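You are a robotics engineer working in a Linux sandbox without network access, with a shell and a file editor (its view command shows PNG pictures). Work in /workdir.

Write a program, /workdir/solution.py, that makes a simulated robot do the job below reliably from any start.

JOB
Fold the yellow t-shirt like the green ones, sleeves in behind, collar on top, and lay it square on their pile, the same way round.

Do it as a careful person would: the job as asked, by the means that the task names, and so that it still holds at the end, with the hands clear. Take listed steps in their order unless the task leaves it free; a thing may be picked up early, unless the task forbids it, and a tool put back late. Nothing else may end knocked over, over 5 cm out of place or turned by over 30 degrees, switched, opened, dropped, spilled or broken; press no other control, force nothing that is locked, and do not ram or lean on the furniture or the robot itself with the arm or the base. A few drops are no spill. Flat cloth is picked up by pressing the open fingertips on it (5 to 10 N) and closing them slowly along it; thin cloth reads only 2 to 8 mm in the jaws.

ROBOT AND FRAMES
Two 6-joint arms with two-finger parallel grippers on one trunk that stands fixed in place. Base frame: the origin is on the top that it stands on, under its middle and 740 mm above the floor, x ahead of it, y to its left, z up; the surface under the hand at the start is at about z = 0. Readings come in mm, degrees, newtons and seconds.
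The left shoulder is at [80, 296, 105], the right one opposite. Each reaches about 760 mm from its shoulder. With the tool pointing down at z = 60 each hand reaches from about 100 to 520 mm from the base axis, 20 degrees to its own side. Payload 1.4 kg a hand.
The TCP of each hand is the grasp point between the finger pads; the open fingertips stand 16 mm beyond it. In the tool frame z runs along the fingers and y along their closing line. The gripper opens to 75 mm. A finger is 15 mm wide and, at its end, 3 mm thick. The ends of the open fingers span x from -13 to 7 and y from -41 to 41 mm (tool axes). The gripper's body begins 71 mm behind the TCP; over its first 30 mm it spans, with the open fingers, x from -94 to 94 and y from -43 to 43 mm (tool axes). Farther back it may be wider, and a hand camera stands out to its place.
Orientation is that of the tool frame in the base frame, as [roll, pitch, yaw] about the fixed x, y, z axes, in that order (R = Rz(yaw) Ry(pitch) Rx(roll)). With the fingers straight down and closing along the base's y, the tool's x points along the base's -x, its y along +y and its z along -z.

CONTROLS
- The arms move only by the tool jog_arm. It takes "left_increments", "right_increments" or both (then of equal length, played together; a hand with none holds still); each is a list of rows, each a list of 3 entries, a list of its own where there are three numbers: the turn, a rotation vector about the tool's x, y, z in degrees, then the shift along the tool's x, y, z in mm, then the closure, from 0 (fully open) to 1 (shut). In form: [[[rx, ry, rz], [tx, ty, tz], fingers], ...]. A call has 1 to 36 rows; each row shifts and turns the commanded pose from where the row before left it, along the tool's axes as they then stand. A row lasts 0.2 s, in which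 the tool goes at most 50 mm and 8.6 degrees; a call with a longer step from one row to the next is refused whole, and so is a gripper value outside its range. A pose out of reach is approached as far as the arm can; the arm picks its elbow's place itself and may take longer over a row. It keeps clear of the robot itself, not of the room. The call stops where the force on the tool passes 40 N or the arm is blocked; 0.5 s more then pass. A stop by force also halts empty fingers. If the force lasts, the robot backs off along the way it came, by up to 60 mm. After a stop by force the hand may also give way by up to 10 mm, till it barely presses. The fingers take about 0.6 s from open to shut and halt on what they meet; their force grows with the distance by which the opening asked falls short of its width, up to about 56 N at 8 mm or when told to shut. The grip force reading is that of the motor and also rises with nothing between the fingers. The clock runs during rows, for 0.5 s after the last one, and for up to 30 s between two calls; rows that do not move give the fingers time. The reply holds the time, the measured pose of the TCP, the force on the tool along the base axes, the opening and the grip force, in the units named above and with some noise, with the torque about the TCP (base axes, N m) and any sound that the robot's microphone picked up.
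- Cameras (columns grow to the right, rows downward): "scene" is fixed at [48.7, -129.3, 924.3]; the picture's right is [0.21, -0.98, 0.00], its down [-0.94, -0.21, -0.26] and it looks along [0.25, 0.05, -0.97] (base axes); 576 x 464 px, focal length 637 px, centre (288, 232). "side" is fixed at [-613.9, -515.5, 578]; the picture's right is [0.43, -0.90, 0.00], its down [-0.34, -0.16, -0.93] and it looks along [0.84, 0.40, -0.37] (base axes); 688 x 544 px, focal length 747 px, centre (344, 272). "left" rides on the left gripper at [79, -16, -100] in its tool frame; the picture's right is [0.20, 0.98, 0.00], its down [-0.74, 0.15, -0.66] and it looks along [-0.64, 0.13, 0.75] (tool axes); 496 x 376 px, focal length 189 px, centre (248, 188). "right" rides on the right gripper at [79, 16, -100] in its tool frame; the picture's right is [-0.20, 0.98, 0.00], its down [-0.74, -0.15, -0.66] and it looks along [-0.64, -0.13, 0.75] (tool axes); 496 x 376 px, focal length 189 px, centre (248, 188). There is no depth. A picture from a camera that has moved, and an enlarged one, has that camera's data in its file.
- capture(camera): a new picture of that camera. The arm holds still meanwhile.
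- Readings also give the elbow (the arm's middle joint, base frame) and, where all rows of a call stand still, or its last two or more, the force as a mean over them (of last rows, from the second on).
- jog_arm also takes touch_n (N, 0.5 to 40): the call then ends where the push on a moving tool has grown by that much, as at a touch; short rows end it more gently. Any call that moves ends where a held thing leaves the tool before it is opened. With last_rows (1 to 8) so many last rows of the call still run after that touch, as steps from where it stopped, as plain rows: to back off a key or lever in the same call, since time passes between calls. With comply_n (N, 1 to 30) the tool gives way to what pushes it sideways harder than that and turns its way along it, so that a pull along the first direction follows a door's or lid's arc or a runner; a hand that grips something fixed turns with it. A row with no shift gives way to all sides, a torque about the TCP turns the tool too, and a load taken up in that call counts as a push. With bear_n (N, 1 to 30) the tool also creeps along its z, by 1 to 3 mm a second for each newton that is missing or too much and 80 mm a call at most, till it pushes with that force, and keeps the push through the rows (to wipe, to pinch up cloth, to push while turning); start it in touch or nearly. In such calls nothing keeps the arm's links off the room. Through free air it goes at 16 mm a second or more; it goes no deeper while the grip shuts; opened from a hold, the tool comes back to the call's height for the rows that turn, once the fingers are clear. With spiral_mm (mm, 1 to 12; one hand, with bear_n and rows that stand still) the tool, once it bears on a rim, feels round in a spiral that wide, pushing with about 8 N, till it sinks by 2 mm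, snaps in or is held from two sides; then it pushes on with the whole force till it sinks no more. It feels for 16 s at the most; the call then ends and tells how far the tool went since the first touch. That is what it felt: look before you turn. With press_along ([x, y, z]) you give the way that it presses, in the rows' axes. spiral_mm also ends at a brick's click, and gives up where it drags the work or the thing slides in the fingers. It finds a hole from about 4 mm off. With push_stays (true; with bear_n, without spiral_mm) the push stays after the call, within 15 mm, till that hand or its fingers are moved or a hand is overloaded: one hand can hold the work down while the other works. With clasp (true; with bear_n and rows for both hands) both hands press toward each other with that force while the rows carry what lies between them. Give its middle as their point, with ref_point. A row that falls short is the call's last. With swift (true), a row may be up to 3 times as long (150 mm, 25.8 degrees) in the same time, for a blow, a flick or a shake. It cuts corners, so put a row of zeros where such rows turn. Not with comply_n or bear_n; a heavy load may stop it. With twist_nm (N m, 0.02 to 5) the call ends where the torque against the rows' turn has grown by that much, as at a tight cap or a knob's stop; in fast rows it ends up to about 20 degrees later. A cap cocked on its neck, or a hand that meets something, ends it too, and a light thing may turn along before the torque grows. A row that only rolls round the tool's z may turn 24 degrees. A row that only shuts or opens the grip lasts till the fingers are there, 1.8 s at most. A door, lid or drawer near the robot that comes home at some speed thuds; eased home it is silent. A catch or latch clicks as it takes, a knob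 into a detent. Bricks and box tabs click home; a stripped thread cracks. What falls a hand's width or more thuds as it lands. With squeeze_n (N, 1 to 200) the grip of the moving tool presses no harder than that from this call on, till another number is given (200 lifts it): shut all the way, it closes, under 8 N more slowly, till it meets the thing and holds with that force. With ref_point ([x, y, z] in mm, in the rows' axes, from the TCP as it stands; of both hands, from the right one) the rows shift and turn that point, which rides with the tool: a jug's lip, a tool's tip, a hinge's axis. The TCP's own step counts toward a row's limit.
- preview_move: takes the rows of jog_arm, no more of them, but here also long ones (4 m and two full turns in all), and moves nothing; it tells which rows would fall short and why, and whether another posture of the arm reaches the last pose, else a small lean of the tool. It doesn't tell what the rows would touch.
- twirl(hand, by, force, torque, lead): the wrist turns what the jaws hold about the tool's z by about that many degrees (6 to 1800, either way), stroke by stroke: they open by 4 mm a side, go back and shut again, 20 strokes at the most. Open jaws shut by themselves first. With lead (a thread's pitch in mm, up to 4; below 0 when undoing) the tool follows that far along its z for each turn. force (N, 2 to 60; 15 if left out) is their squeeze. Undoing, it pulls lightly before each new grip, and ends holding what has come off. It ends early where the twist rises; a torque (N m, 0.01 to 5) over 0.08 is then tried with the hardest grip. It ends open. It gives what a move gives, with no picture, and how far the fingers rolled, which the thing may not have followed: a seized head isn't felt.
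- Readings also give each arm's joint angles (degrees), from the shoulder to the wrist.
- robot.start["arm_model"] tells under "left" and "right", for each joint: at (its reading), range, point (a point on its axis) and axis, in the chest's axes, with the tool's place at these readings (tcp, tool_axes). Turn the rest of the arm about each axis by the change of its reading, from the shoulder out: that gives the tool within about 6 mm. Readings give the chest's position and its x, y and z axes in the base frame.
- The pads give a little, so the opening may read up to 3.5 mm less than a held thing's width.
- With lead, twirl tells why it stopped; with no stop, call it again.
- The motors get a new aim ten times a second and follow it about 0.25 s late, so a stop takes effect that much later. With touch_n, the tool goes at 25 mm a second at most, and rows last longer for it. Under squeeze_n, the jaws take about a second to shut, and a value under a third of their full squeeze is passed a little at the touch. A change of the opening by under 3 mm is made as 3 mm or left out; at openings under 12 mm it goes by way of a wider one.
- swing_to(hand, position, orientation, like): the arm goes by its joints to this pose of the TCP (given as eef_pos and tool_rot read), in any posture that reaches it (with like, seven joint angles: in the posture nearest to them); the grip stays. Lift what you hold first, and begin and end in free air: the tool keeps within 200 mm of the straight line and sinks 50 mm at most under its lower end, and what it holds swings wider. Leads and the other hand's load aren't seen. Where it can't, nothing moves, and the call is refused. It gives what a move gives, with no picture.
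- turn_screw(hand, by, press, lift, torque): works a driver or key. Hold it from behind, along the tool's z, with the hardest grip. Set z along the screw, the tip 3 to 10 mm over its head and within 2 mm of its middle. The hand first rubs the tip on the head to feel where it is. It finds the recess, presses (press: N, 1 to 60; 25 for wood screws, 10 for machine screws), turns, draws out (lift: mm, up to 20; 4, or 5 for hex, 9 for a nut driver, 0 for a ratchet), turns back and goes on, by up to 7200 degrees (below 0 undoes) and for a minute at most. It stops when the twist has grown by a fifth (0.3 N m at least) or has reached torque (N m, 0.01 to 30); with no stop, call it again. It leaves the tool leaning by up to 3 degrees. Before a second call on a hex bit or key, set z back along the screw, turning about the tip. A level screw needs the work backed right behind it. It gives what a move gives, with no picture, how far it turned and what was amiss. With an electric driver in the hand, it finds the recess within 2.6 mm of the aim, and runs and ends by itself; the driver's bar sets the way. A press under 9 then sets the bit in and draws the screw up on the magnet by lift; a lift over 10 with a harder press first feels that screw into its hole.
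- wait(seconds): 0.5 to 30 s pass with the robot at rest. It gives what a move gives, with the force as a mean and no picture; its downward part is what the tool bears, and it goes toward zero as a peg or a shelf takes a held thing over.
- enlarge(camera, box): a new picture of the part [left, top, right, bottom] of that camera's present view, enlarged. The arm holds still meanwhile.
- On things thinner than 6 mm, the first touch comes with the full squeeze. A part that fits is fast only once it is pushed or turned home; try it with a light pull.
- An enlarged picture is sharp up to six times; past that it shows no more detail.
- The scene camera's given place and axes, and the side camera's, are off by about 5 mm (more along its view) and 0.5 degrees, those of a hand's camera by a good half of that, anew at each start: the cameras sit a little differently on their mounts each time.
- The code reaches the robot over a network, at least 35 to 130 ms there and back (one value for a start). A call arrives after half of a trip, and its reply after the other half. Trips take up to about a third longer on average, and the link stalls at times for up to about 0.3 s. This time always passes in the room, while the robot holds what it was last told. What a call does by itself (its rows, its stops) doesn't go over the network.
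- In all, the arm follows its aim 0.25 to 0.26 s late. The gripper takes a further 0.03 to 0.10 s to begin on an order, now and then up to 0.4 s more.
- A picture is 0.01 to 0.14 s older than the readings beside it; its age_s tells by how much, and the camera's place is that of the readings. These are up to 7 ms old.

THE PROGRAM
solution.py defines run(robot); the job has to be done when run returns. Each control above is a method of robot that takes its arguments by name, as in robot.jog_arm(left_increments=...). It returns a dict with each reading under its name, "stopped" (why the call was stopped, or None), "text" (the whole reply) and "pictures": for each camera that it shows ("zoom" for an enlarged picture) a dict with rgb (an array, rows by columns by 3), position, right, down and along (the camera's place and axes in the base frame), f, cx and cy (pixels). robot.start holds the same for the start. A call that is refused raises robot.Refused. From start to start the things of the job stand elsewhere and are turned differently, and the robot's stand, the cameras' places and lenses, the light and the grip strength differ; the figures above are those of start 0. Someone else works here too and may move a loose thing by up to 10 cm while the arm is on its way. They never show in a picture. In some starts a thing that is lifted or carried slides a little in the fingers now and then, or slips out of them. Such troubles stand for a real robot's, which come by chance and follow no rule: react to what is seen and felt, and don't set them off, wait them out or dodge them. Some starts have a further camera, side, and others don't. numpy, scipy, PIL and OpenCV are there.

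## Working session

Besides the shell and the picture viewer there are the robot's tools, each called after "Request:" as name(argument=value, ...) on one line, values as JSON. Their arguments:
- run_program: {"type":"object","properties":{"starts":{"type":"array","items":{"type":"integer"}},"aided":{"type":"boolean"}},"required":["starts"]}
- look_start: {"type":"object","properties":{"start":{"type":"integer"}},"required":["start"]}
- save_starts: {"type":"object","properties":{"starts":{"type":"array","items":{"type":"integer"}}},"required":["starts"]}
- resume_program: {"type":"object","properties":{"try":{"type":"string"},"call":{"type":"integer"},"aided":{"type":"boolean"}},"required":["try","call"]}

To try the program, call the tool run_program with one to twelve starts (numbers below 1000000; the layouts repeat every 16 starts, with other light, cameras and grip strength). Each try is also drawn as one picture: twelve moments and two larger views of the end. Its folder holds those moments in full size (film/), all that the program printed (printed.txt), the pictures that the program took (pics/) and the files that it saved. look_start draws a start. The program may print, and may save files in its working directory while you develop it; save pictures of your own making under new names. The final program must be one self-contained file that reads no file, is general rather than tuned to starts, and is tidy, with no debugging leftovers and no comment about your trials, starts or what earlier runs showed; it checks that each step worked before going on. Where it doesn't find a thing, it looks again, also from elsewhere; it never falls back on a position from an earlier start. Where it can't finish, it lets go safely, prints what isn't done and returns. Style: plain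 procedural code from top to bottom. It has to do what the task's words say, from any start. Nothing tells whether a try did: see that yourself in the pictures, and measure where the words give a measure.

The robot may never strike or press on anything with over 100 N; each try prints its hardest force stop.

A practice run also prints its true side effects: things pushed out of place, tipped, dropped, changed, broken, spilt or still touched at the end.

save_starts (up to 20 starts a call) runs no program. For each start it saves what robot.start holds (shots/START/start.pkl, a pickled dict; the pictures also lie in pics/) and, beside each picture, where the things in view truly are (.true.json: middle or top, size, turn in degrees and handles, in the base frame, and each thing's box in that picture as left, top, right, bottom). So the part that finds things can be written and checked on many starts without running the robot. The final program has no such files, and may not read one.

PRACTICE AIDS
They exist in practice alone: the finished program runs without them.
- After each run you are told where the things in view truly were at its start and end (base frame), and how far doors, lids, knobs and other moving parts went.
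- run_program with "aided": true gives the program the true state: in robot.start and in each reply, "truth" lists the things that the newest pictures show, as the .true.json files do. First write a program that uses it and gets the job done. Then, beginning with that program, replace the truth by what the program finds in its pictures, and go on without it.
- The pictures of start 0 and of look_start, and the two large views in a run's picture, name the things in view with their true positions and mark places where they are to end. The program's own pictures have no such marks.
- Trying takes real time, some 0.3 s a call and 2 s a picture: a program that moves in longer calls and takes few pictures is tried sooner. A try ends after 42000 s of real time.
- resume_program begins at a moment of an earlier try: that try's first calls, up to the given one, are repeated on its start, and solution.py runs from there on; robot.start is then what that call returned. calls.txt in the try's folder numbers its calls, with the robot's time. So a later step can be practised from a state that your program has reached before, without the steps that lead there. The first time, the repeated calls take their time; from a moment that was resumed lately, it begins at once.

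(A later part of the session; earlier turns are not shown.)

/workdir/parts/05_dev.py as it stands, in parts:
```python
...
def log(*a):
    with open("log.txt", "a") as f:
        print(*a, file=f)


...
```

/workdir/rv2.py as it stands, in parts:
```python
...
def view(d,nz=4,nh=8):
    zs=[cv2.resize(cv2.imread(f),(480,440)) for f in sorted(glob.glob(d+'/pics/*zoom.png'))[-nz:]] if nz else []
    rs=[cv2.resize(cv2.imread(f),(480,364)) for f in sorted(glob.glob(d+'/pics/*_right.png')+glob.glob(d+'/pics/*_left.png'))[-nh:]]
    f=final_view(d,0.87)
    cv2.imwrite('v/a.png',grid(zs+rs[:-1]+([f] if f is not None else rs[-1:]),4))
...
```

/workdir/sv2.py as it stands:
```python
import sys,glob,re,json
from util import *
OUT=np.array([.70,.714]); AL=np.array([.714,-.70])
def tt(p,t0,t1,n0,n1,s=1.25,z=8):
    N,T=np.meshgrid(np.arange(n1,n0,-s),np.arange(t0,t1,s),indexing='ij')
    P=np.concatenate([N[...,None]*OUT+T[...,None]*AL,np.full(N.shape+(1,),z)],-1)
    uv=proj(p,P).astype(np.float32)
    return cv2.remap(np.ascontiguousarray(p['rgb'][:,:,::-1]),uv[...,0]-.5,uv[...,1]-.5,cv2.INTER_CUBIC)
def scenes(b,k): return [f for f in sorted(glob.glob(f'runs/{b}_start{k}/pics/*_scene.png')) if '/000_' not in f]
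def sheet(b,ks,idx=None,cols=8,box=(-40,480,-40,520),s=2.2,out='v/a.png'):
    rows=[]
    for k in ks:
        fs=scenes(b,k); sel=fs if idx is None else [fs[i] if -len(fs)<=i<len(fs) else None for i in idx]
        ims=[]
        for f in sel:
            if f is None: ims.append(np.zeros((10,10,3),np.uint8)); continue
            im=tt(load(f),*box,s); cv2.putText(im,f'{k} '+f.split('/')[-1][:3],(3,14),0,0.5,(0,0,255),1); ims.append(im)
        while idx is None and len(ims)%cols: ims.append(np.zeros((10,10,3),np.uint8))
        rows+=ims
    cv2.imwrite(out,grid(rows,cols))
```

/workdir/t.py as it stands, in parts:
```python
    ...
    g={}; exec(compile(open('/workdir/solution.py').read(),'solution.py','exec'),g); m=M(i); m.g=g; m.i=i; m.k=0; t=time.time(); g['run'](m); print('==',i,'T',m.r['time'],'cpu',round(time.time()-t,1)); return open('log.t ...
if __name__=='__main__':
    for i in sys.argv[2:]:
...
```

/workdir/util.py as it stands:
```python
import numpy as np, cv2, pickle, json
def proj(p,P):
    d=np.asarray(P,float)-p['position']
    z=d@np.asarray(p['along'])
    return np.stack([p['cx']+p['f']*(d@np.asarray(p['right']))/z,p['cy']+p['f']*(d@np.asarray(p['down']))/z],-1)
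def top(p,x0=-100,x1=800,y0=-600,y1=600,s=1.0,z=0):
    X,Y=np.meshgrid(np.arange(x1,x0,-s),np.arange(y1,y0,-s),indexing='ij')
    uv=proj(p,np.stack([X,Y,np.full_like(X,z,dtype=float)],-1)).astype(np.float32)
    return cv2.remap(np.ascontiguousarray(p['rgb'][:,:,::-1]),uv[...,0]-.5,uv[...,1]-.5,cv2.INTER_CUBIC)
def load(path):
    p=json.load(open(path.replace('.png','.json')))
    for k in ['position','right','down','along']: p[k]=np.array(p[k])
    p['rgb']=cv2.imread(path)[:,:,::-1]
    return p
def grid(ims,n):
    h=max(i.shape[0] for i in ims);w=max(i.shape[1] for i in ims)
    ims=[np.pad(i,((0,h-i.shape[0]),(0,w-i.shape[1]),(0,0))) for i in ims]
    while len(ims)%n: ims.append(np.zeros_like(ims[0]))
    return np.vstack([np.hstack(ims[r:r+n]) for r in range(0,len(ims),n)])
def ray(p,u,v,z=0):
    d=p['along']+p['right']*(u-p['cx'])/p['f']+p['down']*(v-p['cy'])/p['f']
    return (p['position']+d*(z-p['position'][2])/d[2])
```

Request:
run_program(starts=[48,52,58,55,59,49], aided=true)

```text
start 48: the program ran to its end; ended at 213 s after 142 calls; force stops 0; side effects: none; picture: runs/030_start48/film.png
truly, at the start (base frame, mm): yellow stamped t-shirt middle [228.0, -173.0, 30.0], its own corners (two of the hem, then the upper outer ends) [[195.0, -189.0, 2.0], [161.0, -141.0, 2.0], [174.0, -181.0, 23.0], [252.0, -148.0, 2.0]], the middle of its top edge [207.0, -104.0, 2.0], 21% lying open; folded green t-shirt middle [449.0, -400.0, 31.0], turned -61.0 degrees; folded green t-shirt middle [455.0, -392.0, 10.0], turned -63.0 degrees
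truly, at the end (base frame, mm): yellow stamped t-shirt middle [419.0, -391.0, 48.0], its own corners (two of the hem, then the upper outer ends) [[307.0, -300.0, 18.0], [336.0, -298.0, 12.0], [457.0, -438.0, 43.0], [443.0, -353.0, 42.0]], the middle of its top edge [562.0, -352.0, 43.0], 35% lying open; folded green t-shirt middle [444.0, -381.0, 31.0], turned -52.0 degrees; folded green t-shirt middle [455.0, -390.0, 10.0], turned -63.0 degrees
The t-shirt lies folded on the pile.

start 52: the program ran to its end; ended at 265 s after 123 calls; force stops 0; side effects: none; picture: runs/030_start52/film.png
truly, at the start (base frame, mm): yellow stamped t-shirt middle [228.0, -173.0, 30.0], its own corners (two of the hem, then the upper outer ends) [[195.0, -189.0, 2.0], [161.0, -141.0, 2.0], [174.0, -181.0, 23.0], [252.0, -148.0, 2.0]], the middle of its top edge [207.0, -104.0, 2.0], 21% lying open; folded green t-shirt middle [472.0, -367.0, 31.0], turned -62.0 degrees; folded green t-shirt middle [478.0, -359.0, 10.0], turned -64.0 degrees
truly, at the end (base frame, mm): yellow stamped t-shirt middle [281.0, 22.0, 8.0], its own corners (two of the hem, then the upper outer ends) [[330.0, 259.0, 9.0], [528.0, 26.0, 2.0], [358.0, -196.0, 6.0], [59.0, 98.0, 21.0]], the middle of its top edge [195.0, -33.0, 2.0], 75% lying open; folded green t-shirt middle [472.0, -367.0, 31.0], turned -62.0 degrees; folded green t-shirt middle [478.0, -359.0, 10.0], turned -64.0 degrees
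Not done: time cap

start 58: the program ran to its end; ended at 199 s after 117 calls; force stops 0; side effects: none; picture: runs/030_start58/film.png
truly, at the start (base frame, mm): yellow stamped t-shirt middle [228.0, -173.0, 30.0], its own corners (two of the hem, then the upper outer ends) [[195.0, -189.0, 2.0], [161.0, -141.0, 2.0], [174.0, -181.0, 23.0], [252.0, -148.0, 2.0]], the middle of its top edge [207.0, -104.0, 2.0], 21% lying open; folded green t-shirt middle [470.0, -387.0, 31.0], turned -26.0 degrees; folded green t-shirt middle [469.0, -374.0, 10.0], turned -28.0 degrees
truly, at the end (base frame, mm): yellow stamped t-shirt middle [455.0, -394.0, 59.0], its own corners (two of the hem, then the upper outer ends) [[495.0, -307.0, 46.0], [434.0, -334.0, 43.0], [511.0, -427.0, 43.0], [364.0, -388.0, 24.0]], the middle of its top edge [536.0, -306.0, 43.0], 27% lying open; folded green t-shirt middle [470.0, -387.0, 31.0], turned -26.0 degrees; folded green t-shirt middle [469.0, -374.0, 10.0], turned -28.0 degrees
The t-shirt lies folded on the pile.

start 55: the program ran to its end; ended at 206 s after 121 calls; force stops 0; side effects: none; picture: runs/030_start55/film.png
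truly, at the start (base frame, mm): yellow stamped t-shirt middle [228.0, -173.0, 30.0], its own corners (two of the hem, then the upper outer ends) [[195.0, -189.0, 2.0], [161.0, -141.0, 2.0], [174.0, -181.0, 23.0], [252.0, -148.0, 2.0]], the middle of its top edge [207.0, -104.0, 2.0], 21% lying open; folded green t-shirt middle [406.0, -432.0, 31.0], turned -29.0 degrees; folded green t-shirt middle [404.0, -417.0, 10.0], turned -31.0 degrees
truly, at the end (base frame, mm): yellow stamped t-shirt middle [412.0, -436.0, 57.0], its own corners (two of the hem, then the upper outer ends) [[484.0, -365.0, 46.0], [423.0, -334.0, 46.0], [446.0, -515.0, 45.0], [385.0, -362.0, 53.0]], the middle of its top edge [494.0, -355.0, 47.0], 26% lying open; folded green t-shirt middle [406.0, -432.0, 31.0], turned -29.0 degrees; folded green t-shirt middle [404.0, -417.0, 10.0], turned -31.0 degrees
The t-shirt lies folded on the pile.

start 59: the program ran to its end; ended at 184 s after 115 calls; force stops 0; side effects: fair pile was pushed out of place; picture: runs/030_start59/film.png
truly, at the start (base frame, mm): yellow stamped t-shirt middle [228.0, -173.0, 30.0], its own corners (two of the hem, then the upper outer ends) [[195.0, -189.0, 2.0], [161.0, -141.0, 2.0], [174.0, -181.0, 23.0], [252.0, -148.0, 2.0]], the middle of its top edge [207.0, -104.0, 2.0], 21% lying open; folded green t-shirt middle [469.0, -441.0, 31.0], turned -32.0 degrees; folded green t-shirt middle [468.0, -425.0, 10.0], turned -35.0 degrees
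truly, at the end (base frame, mm): yellow stamped t-shirt middle [445.0, -462.0, 48.0], its own corners (two of the hem, then the upper outer ends) [[480.0, -379.0, 29.0], [392.0, -496.0, 28.0], [555.0, -450.0, 32.0], [346.0, -465.0, 30.0]], the middle of its top edge [498.0, -362.0, 37.0], 26% lying open; folded green t-shirt middle [462.0, -463.0, 10.0], turned -29.0 degrees; folded green t-shirt middle [482.0, -589.0, 31.0], turned 15.0 degrees
The t-shirt lies folded on the pile.

start 49: the program ran to its end; ended at 243 s after 155 calls; force stops 0; side effects: fair pile was pushed out of place; picture: runs/030_start49/film.png
truly, at the start (base frame, mm): yellow stamped t-shirt middle [228.0, -173.0, 30.0], its own corners (two of the hem, then the upper outer ends) [[195.0, -189.0, 2.0], [161.0, -141.0, 2.0], [174.0, -181.0, 23.0], [252.0, -148.0, 2.0]], the middle of its top edge [207.0, -104.0, 2.0], 21% lying open; folded green t-shirt middle [397.0, -492.0, 31.0], turned -24.0 degrees; folded green t-shirt middle [397.0, -480.0, 10.0], turned -27.0 degrees
truly, at the end (base frame, mm): yellow stamped t-shirt middle [407.0, -501.0, 38.0], its own corners (two of the hem, then the upper outer ends) [[529.0, -542.0, 13.0], [502.0, -506.0, 24.0], [438.0, -525.0, 51.0], [362.0, -415.0, 14.0]], the middle of its top edge [458.0, -428.0, 2.0], 25% lying open; folded green t-shirt middle [269.0, -612.0, 31.0], turned -55.0 degrees; folded green t-shirt middle [355.0, -536.0, 10.0], turned -34.0 degrees
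The t-shirt lies folded on the pile.
```

```bash
cd /workdir; ls -d runs/030*
```

```text
runs/030_start48
runs/030_start49
runs/030_start52
runs/030_start55
runs/030_start58
runs/030_start59
```

```bash
cd /workdir; for k in 48 58 55 59 49; do echo "== $k"; sed -n '/^HALF/,$p' runs/030_start$k/log.txt | grep -v "truth\|hover\|preview" | cut -c1-130; done
```

```text
== 48
HALF 121.0 344 -7 [-291.   -2.] [array([371., -98.]), array([397.,  88.])] [array([368., -72.]), array([382.,  60.])] [(np.float64
  half 125.5 l [344,149,43,18,-6,-31] e[-2,0,7] gap 2.2 r [441,43,50,13,21,104] e[-1,-7,14] gap 2.0
BOX 130.5 [338.  42.] 47 [215. 190.] 0.99 13
PILE 134.9 [ 487.6 -396.8   29.7   -0.8   -7.    -5.3] 1.5 True
  corner [-30.  12.]
  corner [-2. -4.]
PILE 140.2 [ 456.4 -405.3   29.    -2.7   -0.5   12.5] 1.9 True
  holds left [59. 85.] 56 99
  holds right [ 61. -81.] 58 97
  edge left 7.5 [313. 137.  11.]
  pinch 146.2 l [326,122,9,1,-1,-71] e[-5,2,18] gap 4.7
  edge right 18.5 [438.  27.  12.]
  pinch 154.1 r [432,38,10,23,5,-12] e[16,2,23] gap 6.0
TURN [0. 0.] 29 2 [[64,4,-44],[72,12,-3],[72,16,-5],[72,12,-4],[88,8,0],[84,8,0],[76,4,-25],[72,-4,-58],[76,-12,-77]] [[28,32,-21]
  raised 157.5 l [238,31,175,73,11,-6] e[-3,-4,0] gap 4.5 r [339,-49,166,29,53,-57] e[0,2,-9] gap 4.5
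  left behind 34.0
  hung 161.2 l [324,-399,233,89,9,-1] e[-4,2,10] gap 4.5 r [391,-511,208,42,56,-53] e[-5,1,-15] gap 4.3
  laid 165.0 l [467,-327,79,78,-10,-74] e[3,0,9] gap 4.5 r [528,-435,67,11,19,-55] e[-7,3,-3] gap 4.3
   green [444.0, -381.0, 31.0] -52.0
OFF 173.7 [-13.  28.] [-127.  -64.] [101. 172.]
  pinch 179.1 r [454,-451,44,3,4,-58] e[-4,-7,20] gap 4.2
  drawn 181.5 r [475,-477,59,3,2,-59] e[-1,5,-5] gap 3.8
OFF 185.7 [-18.  12.] [-140.  -80.] [103. 156.]
  pinch 190.9 r [502,-365,41,4,-6,-119] e[4,-7,18] gap 3.6
  drawn 193.4 r [518,-357,61,1,0,-117] e[4,-7,-3] gap 3.5
OFF 197.6 [-8. 14.] [-136.  -78.] [120. 153.]
  pinch 203.1 r [465,-460,45,6,9,-58] e[-4,-6,21] gap 4.4
  drawn 205.1 r [475,-472,61,3,2,-59] e[-1,1,-5] gap 3.8
OFF 209.5 [-10.  30.] [-139.  -83.] [119. 143.]
BOX 209.5 [ 429. -392.] 9 [291. 200.] 0.8 15
FINAL [-17.  25.] -20 [291. 200.]
FAULT the t-shirt is not the same way round as the others
== 58
HALF 126.4 325 -10 [-291.  -10.] [array([401., -85.]), array([412.,  86.])] [array([397., -53.]), array([393.,  52.])] [(np.float6
  half 130.7 l [334,123,40,24,-3,-36] e[-5,0,4] gap 1.9 r [415,46,50,10,30,104] e[-1,-6,14] gap 2.2
BOX 136.1 [307.  28.] 45 [212. 197.] 0.96 9
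PILE 140.6 [ 459.6 -397.1   65.3   -1.1    4.3   18.3] 1.7 True
  corner [15. -9.]
PILE 143.8 [ 474.2 -388.    64.6    0.3    1.6   12.5] 1.9 True
  holds left [70. 74.] 67 83
  holds right [ 75. -88.] 72 90
  edge left 13.5 [301. 124.   6.]
  pinch 150.0 l [312,107,5,1,-2,-74] e[-5,-2,17] gap 3.7
  edge right 8.5 [414.  23.  13.]
  pinch 158.1 r [406,32,12,16,3,-10] e[5,-1,24] gap 3.4
TURN [60.  0.] 65 -14 [[64,4,-44],[72,16,-4],[72,20,-6],[72,28,-8],[108,-4,22],[104,-4,22],[80,28,-30],[60,28,-73],[56,20,-91]] [[
TURN [75.  0.] 65 0 [[64,4,-44],[72,16,-4],[72,20,-6],[72,28,-8],[108,-4,22],[100,8,-3],[76,24,-31],[56,28,-74],[56,20,-90]] [[28,
TURN [90.  0.] 65 2 [[64,4,-44],[72,16,-4],[72,20,-6],[72,24,-7],[100,8,-3],[92,8,-4],[72,24,-33],[56,28,-74],[56,16,-90]] [[28,28
  raised 162.7 l [222,23,171,72,16,-6] e[-2,-1,-4] gap 3.4 r [319,-53,167,31,52,-56] e[2,3,-8] gap 3.4
  left behind -37.0
  hung 166.5 l [414,-379,234,99,9,-4] e[-1,3,0] gap 3.4 r [524,-424,230,42,51,-53] e[-5,3,-4] gap 3.4
  laid 171.1 l [493,-211,25,53,18,-87] e[-1,6,-23] gap 3.4 r [598,-272,52,19,14,-70] e[-8,4,4] gap 3.4
OFF 180.3 [122.  14.] [ 19. -86.] [180. 114.]
  pinch 186.5 r [478,-344,52,6,-1,13] e[1,-2,20] gap 4.3
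  drawn 190.2 r [439,-461,76,2,0,-3] e[8,0,2] gap 4.3
OFF 196.1 [6. 4.] [ -92. -103.] [105. 110.]
BOX 196.1 [ 473. -379.] 61 [206. 216.] 0.89 9
FINAL [7. 5.] -4 [206. 216.]
FAULT the t-shirt is not folded neatly to the size of the others
== 55
HALF 129.5 330 10 [-283.   21.] [array([388., -91.]), array([406.,  68.])] [array([385., -65.]), array([392.,  39.])] [(np.float64
  half 133.5 l [361,101,37,16,-4,-37] e[-1,-5,1] gap 2.2 r [432,29,44,10,34,102] e[-1,-5,8] gap 2.5
BOX 138.3 [342.   5.] 52 [205. 178.] 0.99 9
PILE 142.8 [ 405.7 -435.9   61.6   -1.2    1.5   15.6] 2.5 True
PILE 147.3 [ 403.8 -451.6   61.6   -0.9    2.2   10.2] 1.8 True
  corner [27. -1.]
PILE 150.1 [ 417.7 -428.8   60.8    3.3   -0.2   10.4] 2.3 True
  holds left [82. 68.] 75 84
  holds right [ 49. -76.] 48 86
  edge left 17.5 [335. 105.   8.]
  pinch 156.5 l [349,87,6,1,-1,-78] e[-1,2,17] gap 7.2
  edge right 7.5 [433.  -2.  15.]
  pinch 164.6 r [425,5,14,13,4,-20] e[13,0,25] gap 4.0
TURN [90.  0.] 61 1 [[64,8,-47],[72,16,-5],[72,20,-7],[72,28,-9],[100,4,-5],[92,0,-6],[76,28,-32],[56,28,-75],[56,16,-91]] [[16,32
  raised 168.2 l [271,-8,171,72,15,-8] e[-2,-2,-4] gap 6.5 r [348,-91,166,24,48,-64] e[4,0,-9] gap 4.0
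  left behind 5.0
  hung 171.7 l [373,-403,223,98,5,-6] e[-2,3,-2] gap 6.5 r [455,-475,215,36,50,-57] e[-4,4,-10] gap 4.0
  laid 176.7 l [455,-255,29,55,17,-90] e[0,0,-18] gap 6.1 r [536,-340,43,6,15,-76] e[-10,1,-5] gap 3.6
OFF 187.1 [118.  -9.] [  19. -105.] [188.  88.]
  pinch 193.5 r [447,-393,47,2,4,21] e[4,3,20] gap 5.0
  drawn 196.9 r [381,-497,52,-2,3,4] e[6,8,-15] gap 5.0
OFF 201.8 [ 11. -11.] [ -96. -101.] [117.  80.]
BOX 201.8 [ 433. -425.] 56 [213. 188.] 0.91 15
FINAL [ 11. -11.] -5 [213. 188.]
FAULT None
== 59
HALF 108.8 339 14 [-285.   20.] [array([376., -92.]), array([408.,  81.])] [array([368., -60.]), array([400.,  53.])] [(np.float64
  half 112.9 l [364,137,43,16,-10,-29] e[-4,2,7] gap 1.8 r [423,28,41,6,25,110] e[-6,-2,5] gap 2.0
BOX 118.1 [329.  22.] 36 [210. 187.] 0.97 12
PILE 122.4 [ 481.7 -441.5   60.     0.8   -2.7   17.1] 2.3 True
PILE 126.9 [ 469.4 -441.7   60.3    0.2    0.6   14.3] 1.6 True
  corner [8. 1.]
PILE 129.6 [ 472.1 -434.4   60.2    1.2    0.2   14.4] 1.6 True
  holds left [66. 84.] 63 88
  holds right [ 81. -63.] 77 92
  edge left 12.5 [333. 120.   7.]
  pinch 135.7 l [339,108,4,1,-1,-61] e[-4,2,15] gap 7.5
  edge right 9.5 [434.   7.  11.]
  pinch 143.8 r [427,21,10,17,0,-3] e[13,0,23] gap 8.3
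TURN [135.   0.] 60 1 [[64,-8,-39],[72,0,0],[72,8,-2],[72,20,-6],[108,4,-4],[96,4,-4],[76,24,-30],[60,20,-69],[56,12,-87]] [[32,24
  raised 147.2 l [240,33,167,72,0,-2] e[-1,-3,-8] gap 4.2 r [314,-45,163,28,53,-53] e[-6,5,-12] gap 4.4
  left behind -60.0
  hung 151.0 l [433,-378,230,106,6,-4] e[4,5,-4] gap 4.0 r [534,-425,233,43,51,-52] e[-3,4,-1] gap 4.2
  laid 155.3 l [511,-229,18,55,14,-84] e[2,3,-20] gap 4.0 r [617,-281,48,23,14,-66] e[-9,10,10] gap 4.2
OFF 165.7 [167.  28.] [ 65. -63.] [231. 118.]
  pinch 171.9 r [487,-342,36,6,0,17] e[2,4,9] gap 9.4
  drawn 175.8 r [430,-492,72,1,0,-5] e[4,5,4] gap 9.4
   green [482.0, -589.0, 31.0] 15.0
OFF 180.8 [-10.   7.] [-115.  -83.] [95. 98.]
BOX 180.8 [ 457. -440.] 73 [204. 192.] 0.94 10
FINAL [-12.  10.] 13 [204. 192.]
FAULT the t-shirt does not lie square on the pile
== 49
HALF 137.0 342 10 [-299.   13.] [array([390., -85.]), array([409.,  80.])] [array([386., -59.]), array([395.,  47.])] [(np.float64
  half 141.2 l [360,129,45,19,-6,-31] e[1,0,9] gap 1.9 r [438,45,50,14,30,104] e[0,-7,14] gap 3.0
BOX 146.1 [340.  31.] 41 [215. 179.] 0.98 12
PILE 150.4 [ 426.3 -493.3   67.1    0.5   -6.1    4.1] 1.6 False
PILE 154.9 [ 395.3 -494.7   67.8   -1.6    1.9    8.4] 1.9 True
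  corner [10. -5.]
PILE 157.9 [ 403.1 -487.1   67.5   -0.2    0.5    8.8] 2.0 True
  holds left [63. 69.] 60 86
  holds right [ 65. -71.] 62 87
  edge left 6.5 [339. 122.   8.]
  pinch 164.2 l [348,105,5,1,-1,-66] e[-2,4,16] gap 5.3
  edge right 12.5 [433.  15.  12.]
  pinch 172.5 r [425,27,10,18,2,-8] e[12,-2,23] gap 6.8
TURN [165.   0.] 67 -6 [[64,-4,-41],[72,4,-2],[72,12,-4],[72,28,-9],[108,-4,21],[100,4,-6],[76,28,-33],[56,32,-78],[56,24,-94]] [[
TURN [180.   0.] 67 1 [[64,-4,-41],[72,4,-2],[72,12,-4],[72,28,-8],[100,4,-6],[92,4,-6],[76,32,-33],[56,32,-77],[56,24,-94]] [[28,
  raised 176.4 l [258,22,168,72,3,-4] e[1,-3,-7] gap 5.3 r [332,-54,162,28,52,-58] e[5,0,-13] gap 6.1
  left behind -35.0
  hung 180.2 l [384,-397,240,101,5,-7] e[0,4,13] gap 5.3 r [474,-442,215,42,56,-53] e[-8,-1,-12] gap 4.2
  laid 184.7 l [444,-249,27,55,25,-92] e[-2,-2,-11] gap 5.3 r [542,-294,38,7,18,-76] e[-11,0,0] gap 4.2
OFF 195.3 [200. -13.] [  96. -108.] [213.  81.]
  pinch 201.1 r [457,-388,26,6,-1,14] e[1,-6,5] gap 6.5
  drawn 205.7 r [373,-563,54,1,2,-12] e[4,3,-7] gap 6.5
   green [269.0, -612.0, 31.0] -55.0
OFF 211.1 [ -6. -23.] [-115. -109.] [102.  64.]
  pinch 218.1 r [363,-483,24,3,1,-90] e[7,-8,4] gap 6.1
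  drawn 220.5 r [342,-472,44,0,0,-90] e[3,-7,-13] gap 5.7
OFF 227.1 [ -1. -17.] [-108. -110.] [106.  77.]
  pinch 232.3 r [363,-473,24,3,2,87] e[10,-6,4] gap 7.2
  drawn 234.5 r [350,-467,44,1,2,87] e[11,-3,-14] gap 6.8
OFF 239.2 [ 1. -7.] [-104. -107.] [105.  92.]
BOX 239.2 [ 401. -481.] 47 [185. 219.] 0.85 11
FINAL [5. 4.] -20 [185. 219.]
FAULT the t-shirt is not folded neatly to the size of the others
```

```bash
cd /workdir && cat > bs.py <<'E'
from sv2 import *
import sys
def stages(d):
    """pack, raised, hung (right cam), laid (right cam), views after"""
    k=d.split('start')[1]; b=d[5:8]; fs=scenes(b,k); out=[]
    if 'raised' not in open(d+'/log.txt').read(): return None
    for f in fs[-3:]: out.append(cv2.resize(tt(load(f),50,390,40,400,1.1),(290,300)))
    n=int(fs[-1].split('/')[-1][:3]); rs=[f for f in sorted(glob.glob(d+'/pics/*_right.png')) if int(f.split('/')[-1][:3])>n]
    for f in rs[:2]: out.append(cv2.resize(cv2.imread(f)[:260,80:420],(330,300)))
    vs=[f for f in rs[2:]]
    for f in (vs[:1]+vs[-1:]):
        im=cv2.imread(f); h=cv2.cvtColor(im,cv2.COLOR_BGR2HSV).astype(int); m=(im[...,0].astype(int)>im[...,2]+12)&(h[...,1]>70)&(h[...,2]>40); m[240:]=0
        y,x=(np.median(np.nonzero(m),axis=1) if m.sum()>5 else (150,150)); x=int(np.clip(x,85,410)); y=int(np.clip(y,85,290))
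        out.append(cv2.resize(im[y-85:y+85,x-85:x+85],(300,300),interpolation=cv2.INTER_CUBIC))
    while len(out)<7: out.append(np.zeros((300,300,3),np.uint8))
    cv2.putText(out[0],k,(3,20),0,0.7,(0,0,255),2)
    r=np.hstack(out); return cv2.resize(r,(2000,280))
if __name__=='__main__':
    rows=[stages(f'runs/{sys.argv[1]}_start{k}') for k in sys.argv[2:]]
    cv2.imwrite('v/a.png',np.vstack([r for r in rows if r is not None]))
E
python bs.py 030 48 58 55 59 49
```

```text
(no output)
```

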